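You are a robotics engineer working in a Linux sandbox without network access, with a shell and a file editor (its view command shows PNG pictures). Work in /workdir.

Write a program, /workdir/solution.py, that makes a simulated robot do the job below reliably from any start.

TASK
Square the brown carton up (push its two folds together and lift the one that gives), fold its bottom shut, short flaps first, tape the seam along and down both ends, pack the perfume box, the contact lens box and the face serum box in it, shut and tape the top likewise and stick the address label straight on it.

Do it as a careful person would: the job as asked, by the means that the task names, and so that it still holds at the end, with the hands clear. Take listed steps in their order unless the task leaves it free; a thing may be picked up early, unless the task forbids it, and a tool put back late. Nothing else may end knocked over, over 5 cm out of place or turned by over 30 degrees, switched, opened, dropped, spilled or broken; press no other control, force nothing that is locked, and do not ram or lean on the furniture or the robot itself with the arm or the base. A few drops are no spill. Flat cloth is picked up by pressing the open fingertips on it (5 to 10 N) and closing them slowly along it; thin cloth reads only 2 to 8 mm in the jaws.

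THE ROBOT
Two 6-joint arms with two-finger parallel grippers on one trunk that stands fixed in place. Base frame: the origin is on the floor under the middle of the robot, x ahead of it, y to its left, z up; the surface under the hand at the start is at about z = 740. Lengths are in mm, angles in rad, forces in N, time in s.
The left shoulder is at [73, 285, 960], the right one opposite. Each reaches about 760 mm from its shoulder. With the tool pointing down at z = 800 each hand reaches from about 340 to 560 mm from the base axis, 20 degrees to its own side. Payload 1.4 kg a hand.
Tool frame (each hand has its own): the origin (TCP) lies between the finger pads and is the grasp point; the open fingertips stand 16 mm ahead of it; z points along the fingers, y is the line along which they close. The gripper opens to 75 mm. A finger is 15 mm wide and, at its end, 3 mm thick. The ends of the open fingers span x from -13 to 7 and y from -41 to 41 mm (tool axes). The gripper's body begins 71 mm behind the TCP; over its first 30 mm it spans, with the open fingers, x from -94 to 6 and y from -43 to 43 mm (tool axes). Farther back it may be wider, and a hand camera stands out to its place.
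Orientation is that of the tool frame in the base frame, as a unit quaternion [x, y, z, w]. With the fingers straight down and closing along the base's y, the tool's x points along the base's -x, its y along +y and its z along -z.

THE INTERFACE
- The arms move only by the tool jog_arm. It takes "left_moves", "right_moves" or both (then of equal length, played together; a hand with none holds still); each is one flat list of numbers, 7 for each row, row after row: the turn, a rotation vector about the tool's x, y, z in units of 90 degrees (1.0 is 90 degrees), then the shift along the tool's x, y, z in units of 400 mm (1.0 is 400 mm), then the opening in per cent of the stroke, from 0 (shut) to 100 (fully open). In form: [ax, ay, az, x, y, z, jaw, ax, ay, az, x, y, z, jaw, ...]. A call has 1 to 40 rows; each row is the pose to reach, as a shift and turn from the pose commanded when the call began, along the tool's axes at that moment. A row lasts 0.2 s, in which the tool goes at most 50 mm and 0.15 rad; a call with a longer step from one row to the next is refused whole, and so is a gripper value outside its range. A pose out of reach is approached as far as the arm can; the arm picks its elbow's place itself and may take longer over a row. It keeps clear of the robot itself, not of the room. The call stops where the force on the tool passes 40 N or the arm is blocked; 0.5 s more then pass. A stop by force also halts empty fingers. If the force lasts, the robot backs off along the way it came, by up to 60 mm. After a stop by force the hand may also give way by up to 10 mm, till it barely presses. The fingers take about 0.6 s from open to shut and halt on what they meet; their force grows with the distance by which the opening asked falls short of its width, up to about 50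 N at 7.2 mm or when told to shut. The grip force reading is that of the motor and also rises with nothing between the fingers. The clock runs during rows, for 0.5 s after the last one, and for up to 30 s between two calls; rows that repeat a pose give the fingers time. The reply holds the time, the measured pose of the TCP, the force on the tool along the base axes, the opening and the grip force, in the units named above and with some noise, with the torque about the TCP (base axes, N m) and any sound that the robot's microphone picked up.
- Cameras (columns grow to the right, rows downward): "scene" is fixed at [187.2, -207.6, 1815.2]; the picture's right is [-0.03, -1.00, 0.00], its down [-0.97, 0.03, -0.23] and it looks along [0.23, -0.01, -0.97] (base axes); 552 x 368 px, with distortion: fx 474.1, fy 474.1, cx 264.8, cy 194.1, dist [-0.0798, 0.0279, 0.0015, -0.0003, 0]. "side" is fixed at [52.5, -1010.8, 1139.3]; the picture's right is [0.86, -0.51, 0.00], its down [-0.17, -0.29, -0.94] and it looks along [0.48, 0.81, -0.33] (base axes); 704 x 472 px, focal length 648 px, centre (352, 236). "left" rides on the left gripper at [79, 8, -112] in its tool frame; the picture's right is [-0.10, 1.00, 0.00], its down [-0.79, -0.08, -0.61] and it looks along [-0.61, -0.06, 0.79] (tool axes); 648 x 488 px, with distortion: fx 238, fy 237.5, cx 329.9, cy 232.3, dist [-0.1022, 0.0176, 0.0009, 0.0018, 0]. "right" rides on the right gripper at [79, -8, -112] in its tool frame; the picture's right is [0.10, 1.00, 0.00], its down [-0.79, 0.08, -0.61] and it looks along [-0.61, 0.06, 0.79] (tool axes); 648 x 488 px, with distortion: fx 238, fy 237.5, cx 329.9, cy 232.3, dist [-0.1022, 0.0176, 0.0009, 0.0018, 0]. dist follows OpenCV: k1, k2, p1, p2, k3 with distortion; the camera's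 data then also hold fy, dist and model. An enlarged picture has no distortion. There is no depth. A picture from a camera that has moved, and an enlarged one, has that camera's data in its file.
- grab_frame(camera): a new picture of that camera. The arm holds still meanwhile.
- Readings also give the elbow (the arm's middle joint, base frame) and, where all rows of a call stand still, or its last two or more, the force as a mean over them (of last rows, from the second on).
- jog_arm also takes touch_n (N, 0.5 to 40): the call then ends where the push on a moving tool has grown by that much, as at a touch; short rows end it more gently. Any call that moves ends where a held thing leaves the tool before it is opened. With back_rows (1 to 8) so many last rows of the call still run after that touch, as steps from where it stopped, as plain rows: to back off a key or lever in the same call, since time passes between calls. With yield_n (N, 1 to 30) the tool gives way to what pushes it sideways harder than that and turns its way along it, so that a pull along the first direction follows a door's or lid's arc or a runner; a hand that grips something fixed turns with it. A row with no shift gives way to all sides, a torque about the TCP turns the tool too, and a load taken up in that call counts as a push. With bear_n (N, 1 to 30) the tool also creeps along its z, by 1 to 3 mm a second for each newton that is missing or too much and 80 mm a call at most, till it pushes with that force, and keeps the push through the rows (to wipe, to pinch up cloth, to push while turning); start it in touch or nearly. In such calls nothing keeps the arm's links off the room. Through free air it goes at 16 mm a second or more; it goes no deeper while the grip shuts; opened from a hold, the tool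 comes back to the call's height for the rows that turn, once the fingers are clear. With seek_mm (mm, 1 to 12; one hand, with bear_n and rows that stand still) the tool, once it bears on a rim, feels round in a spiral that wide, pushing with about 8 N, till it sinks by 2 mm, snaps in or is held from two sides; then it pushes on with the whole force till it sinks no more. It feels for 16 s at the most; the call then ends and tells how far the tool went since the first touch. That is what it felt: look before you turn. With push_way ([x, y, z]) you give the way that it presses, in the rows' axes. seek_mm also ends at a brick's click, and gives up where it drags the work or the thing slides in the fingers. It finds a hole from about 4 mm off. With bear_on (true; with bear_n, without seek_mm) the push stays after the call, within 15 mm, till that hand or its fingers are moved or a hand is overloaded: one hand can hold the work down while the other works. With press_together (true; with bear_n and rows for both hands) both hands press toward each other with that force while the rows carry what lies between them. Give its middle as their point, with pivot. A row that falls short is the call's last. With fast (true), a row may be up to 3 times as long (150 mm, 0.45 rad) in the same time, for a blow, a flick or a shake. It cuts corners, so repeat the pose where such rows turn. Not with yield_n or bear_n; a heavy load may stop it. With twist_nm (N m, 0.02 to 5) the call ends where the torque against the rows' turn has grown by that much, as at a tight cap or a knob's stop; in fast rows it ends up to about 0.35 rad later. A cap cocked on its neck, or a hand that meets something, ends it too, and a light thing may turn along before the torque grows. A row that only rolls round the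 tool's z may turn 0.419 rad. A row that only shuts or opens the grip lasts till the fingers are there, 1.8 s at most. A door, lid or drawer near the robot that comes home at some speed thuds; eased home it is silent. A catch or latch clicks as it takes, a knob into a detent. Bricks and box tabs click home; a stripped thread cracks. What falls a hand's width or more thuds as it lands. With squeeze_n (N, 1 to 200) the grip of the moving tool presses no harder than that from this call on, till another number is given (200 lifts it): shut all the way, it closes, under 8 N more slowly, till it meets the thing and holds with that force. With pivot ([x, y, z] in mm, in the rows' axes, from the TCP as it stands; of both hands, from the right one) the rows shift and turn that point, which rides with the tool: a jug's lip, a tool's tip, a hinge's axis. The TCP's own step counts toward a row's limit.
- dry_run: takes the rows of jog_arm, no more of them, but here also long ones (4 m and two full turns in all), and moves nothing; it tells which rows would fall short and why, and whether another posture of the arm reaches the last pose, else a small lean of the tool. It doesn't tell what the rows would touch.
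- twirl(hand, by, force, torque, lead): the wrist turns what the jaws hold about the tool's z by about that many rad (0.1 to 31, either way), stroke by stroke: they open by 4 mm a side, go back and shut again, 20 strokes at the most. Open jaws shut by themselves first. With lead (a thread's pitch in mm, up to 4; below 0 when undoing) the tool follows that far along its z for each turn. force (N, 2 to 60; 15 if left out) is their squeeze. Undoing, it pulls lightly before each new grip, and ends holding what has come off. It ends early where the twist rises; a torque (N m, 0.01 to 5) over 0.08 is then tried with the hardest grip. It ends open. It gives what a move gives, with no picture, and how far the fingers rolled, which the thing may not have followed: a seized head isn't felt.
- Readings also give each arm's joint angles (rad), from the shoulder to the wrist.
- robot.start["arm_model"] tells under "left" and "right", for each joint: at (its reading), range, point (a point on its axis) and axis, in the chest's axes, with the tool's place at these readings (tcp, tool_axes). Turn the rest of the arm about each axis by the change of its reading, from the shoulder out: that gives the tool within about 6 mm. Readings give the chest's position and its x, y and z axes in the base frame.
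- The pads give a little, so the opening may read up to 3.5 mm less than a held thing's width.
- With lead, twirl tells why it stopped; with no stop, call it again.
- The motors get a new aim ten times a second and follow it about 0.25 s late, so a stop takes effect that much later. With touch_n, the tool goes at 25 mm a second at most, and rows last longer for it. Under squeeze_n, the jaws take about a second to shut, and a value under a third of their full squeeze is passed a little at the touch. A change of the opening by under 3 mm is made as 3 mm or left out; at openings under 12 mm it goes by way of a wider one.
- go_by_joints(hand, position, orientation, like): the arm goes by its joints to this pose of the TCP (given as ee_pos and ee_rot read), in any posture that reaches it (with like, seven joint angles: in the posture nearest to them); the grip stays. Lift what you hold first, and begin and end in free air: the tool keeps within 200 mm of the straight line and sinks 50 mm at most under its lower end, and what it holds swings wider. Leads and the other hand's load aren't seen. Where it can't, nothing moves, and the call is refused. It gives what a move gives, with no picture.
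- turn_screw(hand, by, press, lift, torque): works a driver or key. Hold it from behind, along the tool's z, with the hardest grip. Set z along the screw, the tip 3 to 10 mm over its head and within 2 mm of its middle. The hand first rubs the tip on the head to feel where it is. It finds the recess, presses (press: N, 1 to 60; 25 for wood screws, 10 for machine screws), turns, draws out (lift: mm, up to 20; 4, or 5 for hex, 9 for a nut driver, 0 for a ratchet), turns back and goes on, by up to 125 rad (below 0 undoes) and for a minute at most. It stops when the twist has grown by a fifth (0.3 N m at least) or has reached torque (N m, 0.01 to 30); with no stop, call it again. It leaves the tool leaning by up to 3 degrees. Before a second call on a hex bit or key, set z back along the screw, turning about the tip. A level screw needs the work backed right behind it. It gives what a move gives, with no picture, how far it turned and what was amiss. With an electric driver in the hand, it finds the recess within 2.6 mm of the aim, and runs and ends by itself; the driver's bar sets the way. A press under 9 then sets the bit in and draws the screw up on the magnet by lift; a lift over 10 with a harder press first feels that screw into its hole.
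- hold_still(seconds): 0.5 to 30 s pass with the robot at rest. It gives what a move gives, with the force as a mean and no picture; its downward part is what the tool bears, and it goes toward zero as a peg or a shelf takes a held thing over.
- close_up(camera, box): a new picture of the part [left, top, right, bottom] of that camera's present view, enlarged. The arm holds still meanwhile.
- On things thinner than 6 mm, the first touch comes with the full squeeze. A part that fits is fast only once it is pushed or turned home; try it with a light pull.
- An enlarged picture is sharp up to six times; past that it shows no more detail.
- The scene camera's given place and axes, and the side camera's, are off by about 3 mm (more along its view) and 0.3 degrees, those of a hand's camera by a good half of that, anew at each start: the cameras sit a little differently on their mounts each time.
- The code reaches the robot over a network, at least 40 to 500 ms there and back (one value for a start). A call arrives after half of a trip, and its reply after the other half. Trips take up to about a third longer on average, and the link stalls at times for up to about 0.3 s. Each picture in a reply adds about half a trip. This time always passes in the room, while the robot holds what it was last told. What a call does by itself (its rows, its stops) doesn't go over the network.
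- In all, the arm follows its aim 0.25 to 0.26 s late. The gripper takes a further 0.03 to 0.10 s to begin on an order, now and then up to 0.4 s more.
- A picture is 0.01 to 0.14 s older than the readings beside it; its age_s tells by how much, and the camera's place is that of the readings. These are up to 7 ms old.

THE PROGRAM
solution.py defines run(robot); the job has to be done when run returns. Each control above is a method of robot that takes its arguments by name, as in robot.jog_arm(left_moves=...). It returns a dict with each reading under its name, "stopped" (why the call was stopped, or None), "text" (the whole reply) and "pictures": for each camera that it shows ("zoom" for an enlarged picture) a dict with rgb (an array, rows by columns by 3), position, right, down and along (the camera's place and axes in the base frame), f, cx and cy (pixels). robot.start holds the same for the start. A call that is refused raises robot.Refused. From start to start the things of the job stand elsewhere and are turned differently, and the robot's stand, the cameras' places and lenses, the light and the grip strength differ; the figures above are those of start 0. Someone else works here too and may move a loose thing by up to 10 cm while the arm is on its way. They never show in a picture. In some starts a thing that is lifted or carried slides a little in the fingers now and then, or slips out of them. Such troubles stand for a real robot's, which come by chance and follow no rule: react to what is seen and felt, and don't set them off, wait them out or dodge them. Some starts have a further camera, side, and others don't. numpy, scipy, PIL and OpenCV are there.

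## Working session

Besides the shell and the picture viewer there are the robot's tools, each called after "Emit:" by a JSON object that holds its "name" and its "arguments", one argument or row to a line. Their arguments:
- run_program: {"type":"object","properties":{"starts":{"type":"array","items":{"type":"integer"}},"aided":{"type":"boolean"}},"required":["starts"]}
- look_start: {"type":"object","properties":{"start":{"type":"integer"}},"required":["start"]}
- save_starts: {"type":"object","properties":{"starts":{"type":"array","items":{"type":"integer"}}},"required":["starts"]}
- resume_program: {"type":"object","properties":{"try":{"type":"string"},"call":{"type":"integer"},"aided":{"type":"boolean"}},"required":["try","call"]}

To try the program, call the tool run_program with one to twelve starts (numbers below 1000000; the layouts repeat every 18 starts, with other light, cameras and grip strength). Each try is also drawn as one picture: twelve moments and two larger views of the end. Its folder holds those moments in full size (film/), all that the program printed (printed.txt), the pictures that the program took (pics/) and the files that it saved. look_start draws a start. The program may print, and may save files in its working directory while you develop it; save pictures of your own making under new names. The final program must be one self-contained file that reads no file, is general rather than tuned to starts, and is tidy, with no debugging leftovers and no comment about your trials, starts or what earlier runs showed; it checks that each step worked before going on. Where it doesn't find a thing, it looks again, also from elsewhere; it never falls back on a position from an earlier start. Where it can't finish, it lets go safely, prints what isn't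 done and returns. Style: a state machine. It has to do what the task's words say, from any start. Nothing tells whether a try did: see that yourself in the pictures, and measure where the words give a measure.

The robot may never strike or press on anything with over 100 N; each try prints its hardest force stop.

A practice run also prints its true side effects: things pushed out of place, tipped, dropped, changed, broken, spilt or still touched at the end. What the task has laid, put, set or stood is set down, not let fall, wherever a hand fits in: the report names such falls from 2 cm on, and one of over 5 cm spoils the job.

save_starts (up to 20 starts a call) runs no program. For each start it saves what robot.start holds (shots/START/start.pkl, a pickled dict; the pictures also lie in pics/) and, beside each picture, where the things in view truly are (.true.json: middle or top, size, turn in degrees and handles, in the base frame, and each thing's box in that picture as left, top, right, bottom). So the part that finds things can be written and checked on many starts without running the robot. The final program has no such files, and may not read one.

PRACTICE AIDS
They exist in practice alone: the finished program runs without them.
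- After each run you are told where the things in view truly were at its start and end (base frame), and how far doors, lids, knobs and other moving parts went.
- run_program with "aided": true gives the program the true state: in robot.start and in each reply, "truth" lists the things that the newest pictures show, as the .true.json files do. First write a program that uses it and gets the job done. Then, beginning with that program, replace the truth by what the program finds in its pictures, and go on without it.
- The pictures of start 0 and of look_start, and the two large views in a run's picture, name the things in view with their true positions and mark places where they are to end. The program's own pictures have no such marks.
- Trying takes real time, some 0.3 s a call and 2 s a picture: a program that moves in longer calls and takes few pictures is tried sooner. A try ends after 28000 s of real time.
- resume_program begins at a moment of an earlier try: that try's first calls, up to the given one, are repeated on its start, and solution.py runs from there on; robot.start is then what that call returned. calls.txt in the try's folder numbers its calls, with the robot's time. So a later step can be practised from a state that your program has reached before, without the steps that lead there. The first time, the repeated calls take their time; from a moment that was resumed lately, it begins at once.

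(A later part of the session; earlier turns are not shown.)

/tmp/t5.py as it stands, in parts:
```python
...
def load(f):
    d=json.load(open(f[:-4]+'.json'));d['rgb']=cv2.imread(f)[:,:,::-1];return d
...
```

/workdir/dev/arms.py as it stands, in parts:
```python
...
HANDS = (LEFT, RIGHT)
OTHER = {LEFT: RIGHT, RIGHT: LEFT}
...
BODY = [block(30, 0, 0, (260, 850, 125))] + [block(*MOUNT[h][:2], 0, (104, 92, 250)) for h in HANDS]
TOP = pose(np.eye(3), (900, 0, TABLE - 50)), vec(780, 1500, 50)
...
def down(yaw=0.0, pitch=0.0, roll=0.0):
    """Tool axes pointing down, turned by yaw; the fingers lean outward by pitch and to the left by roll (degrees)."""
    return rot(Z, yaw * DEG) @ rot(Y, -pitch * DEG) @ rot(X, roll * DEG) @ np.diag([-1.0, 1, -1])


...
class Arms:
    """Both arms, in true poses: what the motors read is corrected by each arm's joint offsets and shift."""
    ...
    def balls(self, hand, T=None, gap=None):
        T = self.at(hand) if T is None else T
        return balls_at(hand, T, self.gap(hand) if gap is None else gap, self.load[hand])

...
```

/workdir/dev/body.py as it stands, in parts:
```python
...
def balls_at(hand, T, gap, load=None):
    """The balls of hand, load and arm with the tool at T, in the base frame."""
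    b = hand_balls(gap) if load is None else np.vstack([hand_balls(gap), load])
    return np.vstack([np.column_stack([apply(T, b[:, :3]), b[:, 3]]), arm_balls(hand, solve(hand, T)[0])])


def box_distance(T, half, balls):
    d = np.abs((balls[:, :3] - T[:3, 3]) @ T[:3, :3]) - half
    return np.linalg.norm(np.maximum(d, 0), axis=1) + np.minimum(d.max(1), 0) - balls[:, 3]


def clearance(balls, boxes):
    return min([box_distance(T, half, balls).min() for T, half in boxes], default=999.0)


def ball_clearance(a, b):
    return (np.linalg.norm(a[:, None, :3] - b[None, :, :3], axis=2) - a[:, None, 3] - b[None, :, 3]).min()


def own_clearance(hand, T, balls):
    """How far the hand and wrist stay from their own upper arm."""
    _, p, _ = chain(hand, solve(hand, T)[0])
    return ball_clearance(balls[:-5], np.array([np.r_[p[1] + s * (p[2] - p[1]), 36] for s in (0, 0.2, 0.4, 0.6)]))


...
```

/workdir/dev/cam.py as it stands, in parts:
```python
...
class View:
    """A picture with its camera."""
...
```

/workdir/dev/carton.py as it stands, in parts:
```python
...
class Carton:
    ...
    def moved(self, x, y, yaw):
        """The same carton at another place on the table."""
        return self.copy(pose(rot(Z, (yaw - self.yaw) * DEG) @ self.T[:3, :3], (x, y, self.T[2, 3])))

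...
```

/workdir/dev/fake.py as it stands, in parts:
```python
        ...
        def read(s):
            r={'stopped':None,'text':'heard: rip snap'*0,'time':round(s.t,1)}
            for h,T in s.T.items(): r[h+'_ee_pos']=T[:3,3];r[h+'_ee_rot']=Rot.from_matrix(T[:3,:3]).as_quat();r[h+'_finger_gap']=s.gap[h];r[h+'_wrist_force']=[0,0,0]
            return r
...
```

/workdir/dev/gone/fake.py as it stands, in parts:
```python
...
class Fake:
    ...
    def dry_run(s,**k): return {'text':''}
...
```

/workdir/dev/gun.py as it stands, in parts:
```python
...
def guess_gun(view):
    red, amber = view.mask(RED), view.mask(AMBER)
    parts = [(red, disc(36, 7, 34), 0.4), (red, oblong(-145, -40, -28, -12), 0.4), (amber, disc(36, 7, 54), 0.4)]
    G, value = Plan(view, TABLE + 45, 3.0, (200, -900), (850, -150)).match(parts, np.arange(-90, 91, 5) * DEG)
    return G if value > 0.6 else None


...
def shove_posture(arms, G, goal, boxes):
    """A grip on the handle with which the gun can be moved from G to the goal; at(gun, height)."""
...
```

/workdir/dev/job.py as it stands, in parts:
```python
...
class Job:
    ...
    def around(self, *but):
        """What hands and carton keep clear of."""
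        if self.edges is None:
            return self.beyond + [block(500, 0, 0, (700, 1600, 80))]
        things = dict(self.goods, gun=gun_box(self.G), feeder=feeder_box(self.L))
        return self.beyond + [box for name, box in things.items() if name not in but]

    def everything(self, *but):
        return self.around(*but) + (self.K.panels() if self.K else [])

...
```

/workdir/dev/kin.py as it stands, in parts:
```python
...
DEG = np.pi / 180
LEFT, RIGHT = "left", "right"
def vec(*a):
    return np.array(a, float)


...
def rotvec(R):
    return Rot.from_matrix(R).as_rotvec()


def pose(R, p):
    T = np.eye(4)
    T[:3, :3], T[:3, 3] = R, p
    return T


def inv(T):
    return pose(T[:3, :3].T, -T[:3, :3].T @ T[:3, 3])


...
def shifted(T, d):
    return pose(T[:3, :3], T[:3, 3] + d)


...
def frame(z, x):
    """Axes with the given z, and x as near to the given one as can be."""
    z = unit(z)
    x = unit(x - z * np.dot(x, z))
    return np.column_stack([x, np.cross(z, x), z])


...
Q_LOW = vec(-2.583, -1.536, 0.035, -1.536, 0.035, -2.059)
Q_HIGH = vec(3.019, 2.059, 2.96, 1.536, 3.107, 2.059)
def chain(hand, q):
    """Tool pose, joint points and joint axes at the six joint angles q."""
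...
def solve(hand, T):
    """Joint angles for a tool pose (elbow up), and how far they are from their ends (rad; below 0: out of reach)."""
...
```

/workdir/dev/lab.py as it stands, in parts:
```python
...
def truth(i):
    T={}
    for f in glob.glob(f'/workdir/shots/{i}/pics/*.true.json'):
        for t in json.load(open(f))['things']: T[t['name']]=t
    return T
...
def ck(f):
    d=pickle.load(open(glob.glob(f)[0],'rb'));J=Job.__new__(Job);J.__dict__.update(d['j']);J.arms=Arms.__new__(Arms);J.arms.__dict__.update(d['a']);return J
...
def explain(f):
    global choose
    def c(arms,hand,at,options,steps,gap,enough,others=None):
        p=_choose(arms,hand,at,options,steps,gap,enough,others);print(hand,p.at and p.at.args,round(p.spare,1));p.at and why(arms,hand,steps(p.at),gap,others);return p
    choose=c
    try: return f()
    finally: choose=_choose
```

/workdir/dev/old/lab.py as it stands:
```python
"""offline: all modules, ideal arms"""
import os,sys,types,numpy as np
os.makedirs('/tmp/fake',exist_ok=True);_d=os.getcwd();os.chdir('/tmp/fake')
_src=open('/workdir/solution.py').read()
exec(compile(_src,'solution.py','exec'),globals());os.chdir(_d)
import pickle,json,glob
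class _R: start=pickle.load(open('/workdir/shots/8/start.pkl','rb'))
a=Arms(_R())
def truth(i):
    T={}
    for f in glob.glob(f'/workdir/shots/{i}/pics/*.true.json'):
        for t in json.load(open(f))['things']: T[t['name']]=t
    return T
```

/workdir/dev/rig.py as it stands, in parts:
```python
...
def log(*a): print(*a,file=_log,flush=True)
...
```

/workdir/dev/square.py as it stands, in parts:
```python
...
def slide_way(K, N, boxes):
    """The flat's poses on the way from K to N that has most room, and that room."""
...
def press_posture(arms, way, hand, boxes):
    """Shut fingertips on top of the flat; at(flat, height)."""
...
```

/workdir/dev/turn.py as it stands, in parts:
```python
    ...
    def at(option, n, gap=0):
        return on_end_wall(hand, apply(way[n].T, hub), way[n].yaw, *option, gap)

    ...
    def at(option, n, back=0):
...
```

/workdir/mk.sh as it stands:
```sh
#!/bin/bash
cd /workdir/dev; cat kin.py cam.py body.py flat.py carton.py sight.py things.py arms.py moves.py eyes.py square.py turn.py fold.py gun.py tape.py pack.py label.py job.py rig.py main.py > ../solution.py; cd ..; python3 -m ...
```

View /tmp/a.png

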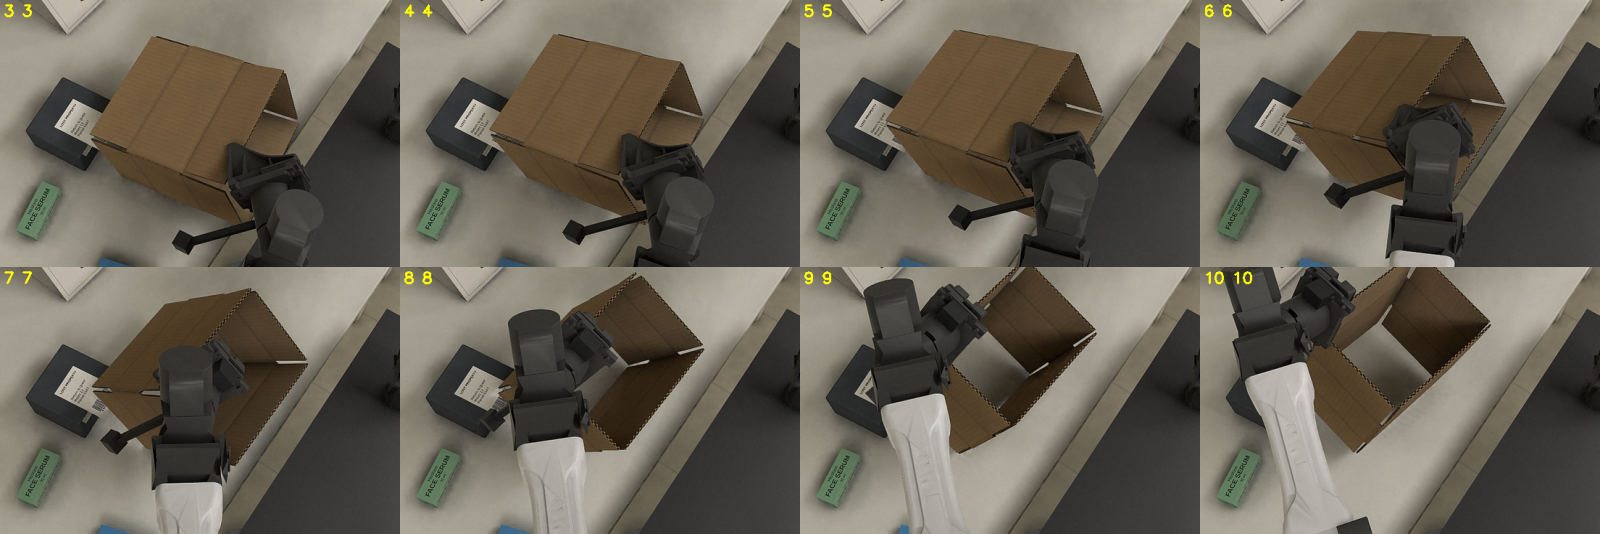

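```bash
cd /workdir; cat > /tmp/d1.py <<'E'
exec(open('/workdir/dev/lab.py').read())
S=pickle.load(open('shots/17/start.pkl','rb'));print('start pic gun',guess_gun(View(S['pictures']['scene']))[:2,3],[ (t['centre'],t['yaw']) for k,t in truth(17).items() if 'gun' in k])
J=ck('runs/079_start17/clear_table_80.ck');print(J.gun_home[:2,3],J.G[:2,3],np.arctan2(J.G[1,0],J.G[0,0])/DEG,J.edges)
arms=J.arms;G=J.G;boxes=J.everything('gun')
explain(lambda:shove_posture(arms,G,G,boxes))
J=ck('runs/079_start5/clear_table_65.ck');arms=J.arms;K=J.K;boxes=J.around()
way,_=slide_way(K,K.moved(380,-210,16),boxes)
p=explain(lambda:press_posture(arms,way,LEFT,boxes))
print([round(clearance(arms.balls(LEFT,p.at(C),0),BODY)) for C in way]);T=p.at(way[-1]);print(T[:3,3],arms.fix[LEFT][:6]/DEG,arms.fix[LEFT][6:]);b=arms.balls(LEFT,T,0);print(b[55])
raw=chain(LEFT,arms.solve(LEFT,T)[0])[0];print('raw cam ball',balls_at(LEFT,raw,0)[55])
E
python3 /tmp/d1.py; for s in 1 3; do echo == $s; grep -v "good\|gripped\|calibrat\|  \. \(flat\|short\|long\|pinch\|splayed\|fold\|carry\|touch\|pushed\)\|  true\|\. *rip\|\. *snap" runs/079_start$s/log.txt | cut -c1-110 | sed 's/  \. //' | tr '\n' '|' | cut -c1-5200; done
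```

```text
start pic gun [ 476. -690.] []
[ 475.7 -690.9] [ 475.7 -690.9] 11.61063659704263 [212. 312.]
right ((1, 17, -52),) -11.8
  0 reach 1 j5 avoid 147(box11,ball17) touch 28(box0,ball0) own 267 
  1 reach -12 j5 avoid 164(box11,ball17) touch 98(box0,ball0) own 272 
  2 reach 1 j5 avoid 147(box11,ball17) touch 28(box0,ball0) own 267 
  3 reach -12 j5 avoid 164(box11,ball17) touch 98(box0,ball0) own 272 
left ((20, 26, 35, 55),) 2.4
  0 reach 18 j2 avoid 48(box5,ball36) touch 85(box0,ball0) own 270 
  1 reach 24 j2 avoid 28(box5,ball36) touch 40(box0,ball0) own 270 
  2 reach 87 j5 avoid 2(box6,ball55) touch 40(box0,ball0) own 217 
  3 reach 93 j5 avoid 2(box6,ball55) touch 40(box0,ball0) own 192 
  4 reach 93 j5 avoid 7(box6,ball55) touch 85(box0,ball0) own 195 
[157, 128, 82, 40, 2, 2, 2, 2, 2]
[ 312.1 -118.2  763.5] [ 0.4  1.1 -0.2  1.9 -0.  -0.5] [13.3  9.4  4.8]
[185.4 -99.8 835.8  23. ]
raw cam ball [ 178.  -115.   839.7   23. ]
== 1
find_flat n=0 t=0 cpu=0|clear_table n=45 t=58 cpu=7|aside face serum box [385. 170.] -1.6|clear_table n=61 t=89 cpu=7|aside perfume box [385. 350.] 4|clear_table n=77 t=115 cpu=8|gun goal 26.0 [0. 0.] 5.7|gun [ 543.4 -530.9] 0.61|lay_ready n=94 t=139 cpu=9|place 380 -183 L yaw -0 skew 2 [0 0 0 0] 8|slid [-1.   0.4 -5.9] [ 2.4 -1.7  6. ]|lay_ready n=119 t=174 cpu=10|square n=123 t=182 cpu=12|seen 388 -103 L yaw 4 skew 92 [0 0 0 0] 0.99|stand_up n=177 t=263 cpu=13|place 420 -100 S yaw -8 skew 92 [0 0 0 0] 3.8|by flap right [50 55 55  1] 5.8|seen 421 -99 S yaw -7 skew 90 [ 3 -1  0  1] 0.94|stand_up n=188 t=304 cpu=27|seen 421 -102 S yaw -6 skew 88 [-5 87 -6  1] 0.96|fold_shorts n=212 t=372 cpu=31|seen 424 -102 S yaw -6 skew 88 [-6 87 -6 87] 0.96|fold_shorts n=231 t=427 cpu=33|place 420 -200 S yaw -8 skew 88 [-6 87 -6 87] 4.3|seen 416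 -99 S yaw -6 skew 90 [42 87 -6 87] 0.96|fold_longs n=253 t=472 cpu=36|seen 417 -100 S yaw -5 skew 90 [42 87 44 87] 0.96|fold_longs n=275 t=518 cpu=38|place 425 -80 S yaw 43 skew 90 [42 87 44 87] 2.2|seen 425 -79 S yaw 43 skew 89 [42 87 43 87] 0.95|gun [ 526.4 -537.8] 0.83|grip [ 0.   0.3  0.  -0.8  1.6  1. ]|pin [0.5 0.8 1.5] [ 1.5  2.2 -5.3] [  1.3   0.5 -12.3]|check_tape n=382 t=680 cpu=44|seen 424 -75 S yaw 45 skew 90 [90 90 90 90] 0.86|tape 1.0 0.99 1.0|turn_over n=391 t=703 cpu=45|place 420 -140 L yaw -0 skew 90 [0 0 0 0] 3.7|seen 415 -138 L yaw 4 skew 90 [0 0 0 0] 0.97|turn_over n=407 t=743 cpu=48|place 410 -80 U yaw -30 skew 90 [0 0 0 0] 4.2|by flap right [50 35 40  1] 10|seen 413 -82 U yaw -29 skew 90 [ 0 -1  2  1] 0.94|turn_over n=418 t=774 cpu=52|in [ 0.5 -3.9  2.1] 33.5|inside ['face serum box']|pack n=447 t=818 cpu=53|in [ 2.4 -5.6  2.9] 43.5|inside ['face serum box', 'contact lens box']|pack n=477 t=866 cpu=54|in [ 1.4 -4.2  2.9] 45.9|inside ['face serum box', 'contact lens box', 'perfume box']|pack n=501 t=902 cpu=55|seen 414 -84 U yaw -28 skew 90 [ 0 -1  1  0] 0.93|fold_shorts n=503 t=908 cpu=58|place 380 -140 U yaw -8 skew 90 [ 0 -1  1  0] 6|seen 381 -141 U yaw -7 skew 90 [ 4 -1 -2  0] 0.92|seen 387 -134 U yaw -4 skew 90 [-5 87 -4  0] 0.94|fold_shorts n=543 t=1006 cpu=64|seen 387 -133 U yaw -4 skew 90 [-6 87 -4 87] 0.94|fold_shorts n=562 t=1060 cpu=66|place 380 -200 U yaw -2 skew 90 [-6 87 -4 87] 3.5|seen 380 -201 U yaw 0 skew 90 [-6 87 -4 87] 0.95|seen 375 -200 U yaw 1 skew 90 [-6 87 45 87] 0.95|fold_longs n=600 t=1136 cpu=70|seen 372 -202 U yaw 2 skew 90 [43 87 45 87] 0.94|fold_longs n=622 t=1181 cpu=72|place 425 -140 U yaw 43 skew 90 [43 87 45 87] 6|seen 425 -140 U yaw 42 skew 90 [43 87 43 87] 0.95|gun [ 524.9 -538.8] 0.82|grip [ 0.  -0.2  0.  -0.5  0.5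  0.4]|pin [0.8 0.9 1.5] [ 1.   2.  -3.3] [  1.5   1.6 -12.9]|check_tape n=730 t=1343 cpu=77|seen 424 -139 U yaw 42 skew 90 [90 90 90 90] 0.84|tape 1.0 1.0 1.0|peel_label n=739 t=1366 cpu=78|label 0.3|stick_label n=755 t=1397 cpu=79|seen 424 -140 U yaw 42 skew 90 [90 90 90 90] 0.84|label on [ 0.6 -4.9  0. ] 1.0|slant 0.48|tidy n=788 t=1450 cpu=80|gun [ 536.9 -534.8] 0.57|tidy n=807 t=1475 cpu=81|END 1475.1 putting the tape gun back|
== 3
find_flat n=0 t=0 cpu=1|clear_table n=49 t=65 cpu=7|gun goal 18.0 [-80.   0.] 1.2|gun [ 591.7 -572. ] 0.65|lay_ready n=66 t=96 cpu=8|place 380 -183 L yaw 8 skew 2 [0 0 0 0] 8|slid [-1.8  1.2 -1.6] [ 1.7 -0.9  3.8]|lay_ready n=90 t=131 cpu=9|square n=94 t=140 cpu=11|seen 375 -107 L yaw 13 skew 91 [0 0 0 0] 0.96|stand_up n=147 t=224 cpu=13|place 380 -140 S yaw -8 skew 91 [0 0 0 0] 4|by flap right [50 45 40  1] 10|seen 380 -134 S yaw -7 skew 86 [0 1 1 0] 0.96|stand_up n=158 t=256 cpu=18|seen 380 -131 S yaw -7 skew 88 [-5 87 -6 -1] 0.95|fold_shorts n=182 t=325 cpu=22|seen 380 -129 S yaw -7 skew 88 [-6 87 -6 87] 0.96|fold_shorts n=201 t=382 cpu=25|seen 377 -125 S yaw -7 skew 90 [44 87 -5 87] 0.96|fold_longs n=223 t=428 cpu=28|seen 374 -125 S yaw -6 skew 89 [43 87 46 87] 0.96|fold_longs n=245 t=475 cpu=30|place 385 -140 S yaw 43 skew 89 [43 87 46 87] 6|seen 382 -141 S yaw 43 skew 89 [42 87 43 87] 0.95|gun [ 502.2 -571.8] 0.86|grip [ 0.  -0.9  0.  -1.3  2.  -1.3]|pin [-0.2  1.1  4. ] [-1.6  1.8 -0.6] [  1.2   1.  -13.6]|check_tape n=353 t=647 cpu=36|seen 382 -137 S yaw 44 skew 90 [90 90 90 90] 0.86|tape 1.0 0.65 1.0|turn_over n=362 t=672 cpu=37|place 420 -140 L yaw -0 skew 90 [0 0 0 0] 6|seen 417 -140 L yaw 1 skew 90 [0 0 0 0] 0.94|turn_over n=378 t=711 cpu=39|place 370 -80 U yaw -30 skew 90 [0 0 0 0] 6.9|by flap right [50 25 40  1] 10|seen 369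 -81 U yaw -29 skew 90 [1 0 1 0] 0.94|turn_over n=389 t=742 cpu=44|aside face serum box [385. 170.] -1.2|pack n=404 t=769 cpu=45|in [ 0.  -5.8  3.6] 33.8|inside ['face serum box']|pack n=434 t=820 cpu=46|!! pack the carton has been moved ['put_in', 'travel', 'guard'] 446|TROUBLE pack the carton has been moved|seen 380 -90 U yaw -32 skew 90 [1 0 0 0] 0.95|inside ['face serum box']|pack n=468 t=883 cpu=51|in [-0.5 -3.7  2.7] 43.4|inside ['face serum box', 'contact lens box']|pack n=497 t=930 cpu=52|aside perfume box [385. 170.] 4|pack n=513 t=959 cpu=53|in [ 0.1 -6.8  3.5] 46.1|inside ['face serum box', 'contact lens box', 'perfume box']|pack n=537 t=996 cpu=53|seen 380 -94 U yaw -28 skew 90 [0 0 1 0] 0.95|fold_shorts n=539 t=1001 cpu=56|seen 384 -90 U yaw -27 skew 90 [-9 87 -4  0] 0.95|fold_shorts n=563 t=1069 cpu=59|seen 384 -90 U yaw -27 skew 90 [-9 87 -4 87] 0.95|fold_shorts n=582 t=1122 cpu=60|place 380 -200 U yaw -8 skew 90 [-9 87 -4 87] 6|seen 379 -201 U yaw -7 skew 90 [-8 87 -5 87] 0.94|seen 380 -200 U yaw -6 skew 90 [-8 87 43 87] 0.97|fold_longs n=620 t=1202 cpu=64|seen 375 -201 U yaw -5 skew 90 [44 87 43 87] 0.96|fold_longs n=642 t=1248 cpu=67|place 385 -140 U yaw 43 skew 90 [44 87 43 87] 4.0|seen 383 -140 U yaw 42 skew 90 [43 87 43 87] 0.97|gun [ 501.  -574.5] 0.84|grip [ 0.  -0.5  0.  -2.4  2.   1.2]|pin [-0.8  1.2  4.3] [-0.8  2.5 -0.1] [  1.1   1.1 -14.6]|check_tape n=750 t=1418 cpu=72|seen 380 -137 U yaw 41 skew 90 [90 90 90 90] 0.91|tape 1.0 1.0 1.0|peel_label n=759 t=1442 cpu=73|label 0.2|stick_label n=774 t=1473 cpu=73|seen 380 -139 U yaw 42 skew 90 [90 90 90 90] 0.86|label on [ 7.1 -3.8  0. ] 1.0|slant 0.35|tidy n=808 t=1528 cpu=74|gun [ 507.5 -576.5] 0.59|tidy n=826 t=1554 cpu=75|END 1553.6 putting the tape gun back|
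```

```bash
cd /workdir; cat > /tmp/d1.py <<'E'
exec(open('/workdir/dev/lab.py').read())
J=ck('runs/079_start17/clear_table_80.ck');arms=J.arms;G=J.G
print(Q_LOW/DEG,Q_HIGH/DEG)
def at(option, gun, up=0):
    flip, lean, x = option
    return shifted(gun, up * Z) @ pose(frame(vec(np.sin(lean * DEG), 0, -np.cos(lean * DEG)), flip * X), (x, -20, 27))
for o in product((1,-1),(5,17,25,35,45),(-55,)):
    print(o,*[f'{arms.solve(RIGHT,at(o,G,u))[0]/DEG} {arms.solve(RIGHT,at(o,G,u))[1]/DEG:.0f}' for u in (0,70)])
print(arms.fix[RIGHT][:6]/DEG)
for i in range(18):
    S=pickle.load(open(f'shots/{i}/start.pkl','rb'));g=guess_gun(View(S['pictures']['scene']));t=[(t['centre'][:2],t['yaw']) for k,t in truth(i).items() if 'gun' in k]
    print(i,g is not None and (g[:2,3],round(np.arctan2(g[1,0],g[0,0])/DEG)),t,end='; ')
E
python3 /tmp/d1.py | sed 's/array//g'; sed -n 60,131p dev/kin.py
```

```text
[-148.  -88.    2.  -88.    2. -118.] [173.  118.  169.6  88.  178.  118. ]
(1, 5, -55) [-54.4  85.5  13.9  78.3  85.5 116.6] -19 [-54.4  77.9  13.9  85.9  85.5 116.6] -24
(1, 17, -55) [-57.6  74.1  40.6  59.   74.1 114.2] 4 [-57.6  71.6  29.7  72.5  74.1 114.2] -1
(1, 25, -55) [-59.6  71.7  48.8  51.   66.4 113. ] 5 [-59.6  66.5  43.   62.   66.4 113. ] 5
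(1, 35, -55) [-61.8  71.   55.3  42.6  56.5 112.3] 6 [-61.8  64.1  52.5  52.3  56.5 112.3] 6
(1, 45, -55) [-63.7  72.1  59.4  34.7  46.7 112.6] 5 [-63.7  63.8  59.1  43.3  46.7 112.6] 5
(-1, 5, -55) [-46.4  85.1  13.9  78.1  85.8 -55.4] -38 [-46.4  78.1  13.9  85.1  85.8 -55.4] -43
(-1, 17, -55) [-49.5  84.6  13.9  73.   75.1 -57.5] -26 [-49.5  77.3  13.9  80.3  75.1 -57.5] -31
(-1, 25, -55) [-51.7  84.8  13.9  69.5  67.7 -58.5] -19 [-51.7  77.3  13.9  77.   67.7 -58.5] -24
(-1, 35, -55) [-54.5  72.8  40.1  51.4  58.2 -59.1] 9 [-54.5  72.3  25.3  66.8  58.2 -59.1] -6
(-1, 45, -55) [-57.2  68.3  52.6  39.6  48.5 -58.9] 22 [-57.2  63.4  45.9  51.2  48.5 -58.9] 15
[-0.9 -0.6 -0.1  1.1 -0.1 -3.4]
0 (([ 431., -615.]), 5) []; 1 (([ 542., -534.]), 5) []; 2 (([ 464., -534.]), -10) []; 3 (([ 590., -570.]), 5) []; 4 (([ 431., -468.]), 5) []; 5 (([ 527., -564.]), 30) []; 6 (([ 434., -573.]), 15) []; 7 (([ 431., -474.]), 5) []; 8 (([ 461., -492.]), 20) []; 9 False []; 10 (([ 371., -417.]), 0) []; 11 (([ 422., -522.]), 10) []; 12 (([ 527., -576.]), 5) []; 13 False []; 14 False []; 15 (([ 410., -528.]), 5) []; 16 (([ 464., -441.]), 30) []; 17 (([ 476., -690.]), 5) []; 

def frame(z, x):
    """Axes with the given z, and x as near to the given one as can be."""
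    z = unit(z)
    x = unit(x - z * np.dot(x, z))
    return np.column_stack([x, np.cross(z, x), z])


def blend(A, B, s):
    R = A[:3, :3] @ cv2.Rodrigues(rotvec(A[:3, :3].T @ B[:3, :3]) * s)[0]
    return pose(R, A[:3, 3] + s * (B[:3, 3] - A[:3, 3]))


def apart(A, B):
    """Distance and angle between two poses."""
    c = (np.trace(A[:3, :3].T @ B[:3, :3]) - 1) / 2
    return np.linalg.norm(A[:3, 3] - B[:3, 3]), np.arccos(np.clip(c, -1, 1))


# ---------------------------------------------------------------- arm model

SIDE = {LEFT: 1.0, RIGHT: -1.0}
MOUNT = {LEFT: vec(60, 300, 960), RIGHT: vec(60, -300, 960)}
SHOULDER, UPPER, FORE, WRIST, HAND, OFFSET, BEND = 20.0, 264.0, 252.2, 74.0, 166.3, 44.0, 0.2402
Q_LOW = vec(-2.583, -1.536, 0.035, -1.536, 0.035, -2.059)
Q_HIGH = vec(3.019, 2.059, 2.96, 1.536, 3.107, 2.059)


def chain(hand, q):
    """Tool pose, joint points and joint axes at the six joint angles q."""
    s = SIDE[hand]
    radial = vec(np.cos(q[0]), -s * np.sin(q[0]), 0)
    normal = vec(-radial[1], radial[0], 0)

    def way(a):
        return radial * np.sin(a) + Z * np.cos(a)

    p1 = MOUNT[hand] + SHOULDER * radial
    p2 = p1 + UPPER * way(q[1])
    p3 = p2 + FORE * way(q[1] + q[2] - BEND)
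    pitch = q[1] + q[2] + q[3]
    p4 = p3 + WRIST * way(pitch)
    back = way(pitch + np.pi / 2)
    z = way(pitch) * np.sin(q[4]) - s * normal * np.cos(q[4])
    side = vec(z[1] * back[2] - z[2] * back[1], z[2] * back[0] - z[0] * back[2], z[0] * back[1] - z[1] * back[0])
    x = back * np.cos(q[5]) - s * side * np.sin(q[5])
    y = side * np.cos(q[5]) + s * back * np.sin(q[5])
    T = pose(np.column_stack([x, y, z]), p4 + HAND * z + OFFSET * x)
    return T, np.array([MOUNT[hand], p1, p2, p3, p4, p4]), np.array([-s * Z, normal, normal, normal, -s * back, -s * z])


def solve(hand, T):
    """Joint angles for a tool pose (elbow up), and how far they are from their ends (rad; below 0: out of reach)."""
    s = SIDE[hand]
    x, z = T[:3, 0], T[:3, 2]
    w = T[:3, 3] - HAND * z - OFFSET * x - MOUNT[hand]
    yaw = np.arctan2(w[1], w[0])
    radial = vec(np.cos(yaw), np.sin(yaw), 0)
    normal = vec(-radial[1], radial[0], 0)
    pitch = np.arctan2(z @ radial, z[2]) % (2 * np.pi)
    r = w @ radial - SHOULDER - WRIST * np.sin(pitch)
    h = w[2] - WRIST * np.cos(pitch)
    c = (r * r + h * h - UPPER ** 2 - FORE ** 2) / (2 * UPPER * FORE)
    elbow = np.arccos(np.clip(c, -1, 1))
    q1 = np.arctan2(r, h) - np.arctan2(FORE * np.sin(elbow), UPPER + FORE * np.cos(elbow))
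    q2 = elbow + BEND
    back = radial * np.cos(pitch) - Z * np.sin(pitch)
    q5 = np.arctan2(s * (T[:3, 1] @ back), x @ back)
    q = vec(-s * yaw, q1, q2, wrap(pitch - q1 - q2), np.arccos(np.clip(-s * (z @ normal), -1, 1)), q5)
    stretch = elbow - 0.3 if c < 1 else -0.3 - (c - 1)
    return q, min(np.min(q - Q_LOW), np.min(Q_HIGH - q), stretch)
```

```bash
cd /workdir; cat > dev/main.py <<'E'
def run(robot):
    import re
    a=Arms(robot);rng=np.random.default_rng(1);n=0
    while n<70:
        hand=HANDS[n%2];R=down(rng.uniform(-110,110),rng.uniform(-30,60),rng.uniform(-45,45));y=rng.uniform(-330,200)*(1 if hand==RIGHT else -1);z=rng.uniform(765,900)
        way=[pose(R,(x,y,z)) for x in np.arange(400,100,-8)]
        if solve(hand,way[0])[1]<.1 or clearance(balls_at(hand,way[0],20),BODY+[TOP])<0: continue
        c=[clearance(balls_at(hand,T,20),BODY) for T in way];k=next((i for i,v in enumerate(c) if v<-15),None)
        if k is None or min(solve(hand,T)[1] for T in way[:k+1])<.05 or c[0]<50 or min(own_clearance(hand,T,balls_at(hand,T,20)) for T in way[:k+1])<20: continue
        if min(ball_clearance(balls_at(hand,T,20),a.balls(OTHER[hand])) for T in way[:k+1])<40: continue
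        way=way[:k+1];n+=1
        rows=[float(v) for T in way for D in [inv(a.sent[hand])@T] for v in (*rotvec(D[:3,:3])/(np.pi/2),*D[:3,3]/400,27)]
        try: t=robot.dry_run(**{hand+'_moves':rows})['text']
        except robot.Refused as e: t=str(e)
        if n<3: log(t[:600])
        m=re.search(r"row (\d+): the arm would meet the robot's body",t)
        i=int(m.group(1))-1 if m else k
        b=balls_at(hand,way[i],20);D=np.array([box_distance(*x,b) for x in BODY]);bi,j=np.unravel_index(D.argmin(),D.shape)
        log(hand[0],'hit' if m else 'none','c',round(c[i]),'box',bi,'ball',j,b[j].round())
E
./mk.sh
```

```text
(no output)
```

Emit:
{"name": "run_program", "arguments": {
  "starts": [5]
}}

```text
start 5: the program ran to its end; ended at 10 s after 70 calls; force stops 0; side effects: none; picture: runs/082_start5/film.png
truly, at the start (base frame, mm): perfume box middle [390.0, 8.0, 758.0], turned -28.0 degrees; brown carton inside top [440.0, -177.0, 818.0], turned -110.0 degrees; contact lens box middle [523.0, 156.0, 753.0], turned 92.0 degrees; face serum box middle [328.0, 189.0, 757.0], turned -17.0 degrees; address label middle [508.0, 10.0, 815.0], turned -90.0 degrees; brown carton front bottom flap middle [398.0, -162.0, 742.0], turned to 0.0 degrees (shut 90.0, open 0.0); brown carton left bottom flap middle [412.0, -135.0, 748.0], turned to 0.0 degrees (shut 90.0, open 0.0); brown carton back bottom flap middle [347.0, -303.0, 751.0], turned to 0.0 degrees (shut 90.0, open 0.0); brown carton left wall middle [492.0, -164.0, 748.0], turned to 2.0 degrees (shut 90.0, open 0.0); brown carton right bottom flap middle [340.0, -333.0, 744.0], turned to -0.0 degrees (shut 90.0, open 0.0); brown carton back wall middle [430.0, -333.0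, 751.0], turned to 178.0 degrees (shut 90.0, open 0.0); brown carton right wall middle [420.0, -362.0, 744.0], turned to 2.0 degrees (shut 90.0, open 0.0); brown carton left top flap middle [572.0, -193.0, 748.0], turned to 0.0 degrees (shut 90.0, open 0.0); brown carton front top flap middle [565.0, -223.0, 742.0], turned to 0.0 degrees (shut 90.0, open 0.0); brown carton back top flap middle [514.0, -364.0, 751.0], turned to 0.0 degrees (shut 90.0, open 0.0); brown carton right top flap middle [500.0, -391.0, 744.0], turned to -0.0 degrees (shut 90.0, open 0.0)
truly, at the end (base frame, mm): perfume box middle [390.0, 8.0, 758.0], turned -28.0 degrees; brown carton inside top [440.0, -177.0, 818.0], turned -110.0 degrees; contact lens box middle [523.0, 156.0, 753.0], turned 92.0 degrees; face serum box middle [328.0, 189.0, 757.0], turned -17.0 degrees; address label middle [508.0, 10.0, 815.0], turned -90.0 degrees; brown carton front bottom flap middle [398.0, -162.0, 742.0], turned to 0.0 degrees (shut 90.0, open 0.0); brown carton left bottom flap middle [412.0, -135.0, 748.0], turned to 0.0 degrees (shut 90.0, open 0.0); brown carton back bottom flap middle [347.0, -303.0, 751.0], turned to 0.0 degrees (shut 90.0, open 0.0); brown carton left wall middle [492.0, -164.0, 748.0], turned to 2.0 degrees (shut 90.0, open 0.0); brown carton right bottom flap middle [340.0, -333.0, 744.0], turned to -0.0 degrees (shut 90.0, open 0.0); brown carton back wall middle [430.0, -333.0, 751.0], turned to 178.0 degrees (shut 90.0, open 0.0); brown carton right wall middle [420.0, -362.0, 744.0], turned to 2.0 degrees (shut 90.0, open 0.0); brown carton left top flap middle [572.0, -193.0, 748.0], turned to 0.0 degrees (shut 90.0, open 0.0); brown carton front top flap middle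 [565.0, -223.0, 742.0], turned to 0.0 degrees (shut 90.0, open 0.0); brown carton back top flap middle [514.0, -364.0, 751.0], turned to 0.0 degrees (shut 90.0, open 0.0); brown carton right top flap middle [500.0, -391.0, 744.0], turned to -0.0 degrees (shut 90.0, open 0.0)
truly, parts that move: brown carton front bottom flap turns from 90 (shut) to 0 (open) degrees: 0 at the start, 0 to 0 on the way, 0 at the end; brown carton left bottom flap turns from 90 (shut) to 0 (open) degrees: 0 at the start, 0 to 0 on the way, 0 at the end; brown carton back bottom flap turns from 90 (shut) to 0 (open) degrees: 0 at the start, 0 to 0 on the way, 0 at the end; brown carton left wall turns from 90 (shut) to 0 (open) degrees: 2 at the start, 2 to 2 on the way, 2 at the end; brown carton right bottom flap turns from 90 (shut) to 0 (open) degrees: -0 at the start, -0 to -0 on the way, -0 at the end; brown carton back wall turns from 90 (shut) to 0 (open) degrees: 178 at the start, 178 to 178 on the way, 178 at the end; brown carton right wall turns from 90 (shut) to 0 (open) degrees: 2 at the start, 2 to 2 on the way, 2 at the end; brown carton left top flap turns from 90 (shut) to 0 (open) degrees: 0 at the start, 0 to 0 on the way, 0 at the end
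```

```bash
cd /workdir; head -12 runs/082_start5/log.txt | cut -c1-400; grep "^[lr] " runs/082_start5/log.txt | sort -k2,2 -k4,4n | awk '{printf "%s%s %s b%s/%s %s %s %s %s; ", $1,substr($2,1,1),$4,$6,$8,$9,$10,$11,$12}' | tr -d '[].'
```

```text
left hand would fall short: row 13, 14 (row 13: the arm would meet the robot's body; short by 6.0 mm and 0.0 rad; no clear posture reaches the last pose from here; it does with the tool turned by [-0.175, 0.052, -0.192] rad about the base axes)
l hit c -12 box 0 ball 55 [171.  97. 794.  23.]
right hand would fall short: row 29, 30, 31, 32 (row 29: the arm would meet the robot's body; short by 4.0 mm and 0.0 rad; no clear posture reaches the last pose from here)
r hit c 5 box 0 ball 17 [ 167. -234.  790.    2.]
l hit c 12 box 0 ball 34 [173.  94. 887.  13.]
r hit c 11 box 0 ball 17 [ 173. -134.  849.    2.]
l hit c -6 box 0 ball 55 [177.  51. 844.  23.]
r hit c 19 box 0 ball 11 [ 188. -119.  871.    9.]
l hit c 16 box 0 ball 34 [184. -21. 881.  13.]
r hit c -10 box 2 ball 55 [ 125. -318.  897.   23.]
l hit c 16 box 0 ball 45 [189. 375. 870.  13.]
r hit c 10 box 0 ball 34 [ 173. -230.  884.   13.]
rh -18 b0/55  165 -278 868; lh -17 b0/55 166 172 840 23; lh -16 b0/55 167 245 863 23; rh -16 b0/55  163 -189 871; lh -15 b0/55 150 192 873 23; lh -14 b0/55  77 135 874; lh -14 b0/55 169 152 807 23; lh -14 b0/55 169 225 864 23; lh -14 b0/55 169 293 855 23; rh -14 b0/55  169 -168 819; lh -12 b0/55 171 97 794 23; lh -12 b0/55 171 106 804 23; rh -12 b0/55  171 -231 861; lh -10 b0/55 173 257 866 23; rh -10 b0/55  173 -164 796; rh -10 b0/55 172 -71 869 23; rh -10 b2/55  125 -318 897; lh -8 b0/55 175 -0 828 23; lh -8 b0/55 175 169 813 23; rh -8 b0/55  105 -236 880; rh -8 b0/55  175 -218 817; lh -6 b0/55  74 48 882; lh -6 b0/55 177 51 844 23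; rh -6 b0/55  177 -173 858; rh -6 b0/55 177 -51 830 23; lh -5 b0/55 178 -19 818 23; rh -5 b0/55  178 -201 782; rh -5 b0/55  178 -336 847; lh -4 b0/55 179 51 838 23; lh -3 b0/22 163 102 864 6; rh -3 b0/55  180 -106 853; rh -2 b0/17  160 -105 751; rh -2 b0/55 181 -60 795 23; lh -1 b0/55 182 46 835 23; lh 1 b0/0 163 56 771 2; rh 1 b0/55  96 -210 889; rh 2 b0/55  169 -217 888; rh 3 b0/22  166 -125 871; lh 5 b0/55 188 81 841 23; rh 5 b0/17  167 -234 790; rh 5 b0/36  178 -147 851; lh 6 b0/5 172 112 853 6; rh 6 b0/28 167 -65 878 9; lh 7 b0/34 180 89 832 13; lh 8 b0/55 113 146 896 23; rh 9 b0/22  174 -178 867; rh 10 b0/34  173 -230 884; rh 10 b0/8  174 -145 876; rh 11 b0/17  173 -134 849; lh 12 b0/34 173 94 887 13; lh 13 b0/34 186 77 863 13; rh 13 b0/0  175 -249 765; lh 16 b0/17 178 69 805 2; lh 16 b0/34 184 -21 881 13; lh 16 b0/45 189 375 870 13; lh 17 b0/34 188 191 875 13; rh 17 b0/17 179 -81 782 2; rh 17 b0/45  190 -127 862; rh 17 b0/45  190 -217 832; rh 19 b0/11  187 -283 875; rh 19 b0/11  188 -119 871; rh 19 b0/22  185 -132 867; lh 20 b0/28 189 59 866 9; lh 21 b0/34 188 94 884 13; lh 22 b0/17 184 231 837 2; rh 22 b0/0  184 -130 796; lh 23 b0/17 185 259 819 2; lh 23 b0/18 185 233 818 2; ln -17 b0/55 162 244 870 23; rn -17 b2/55  112 -352 898; 
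```

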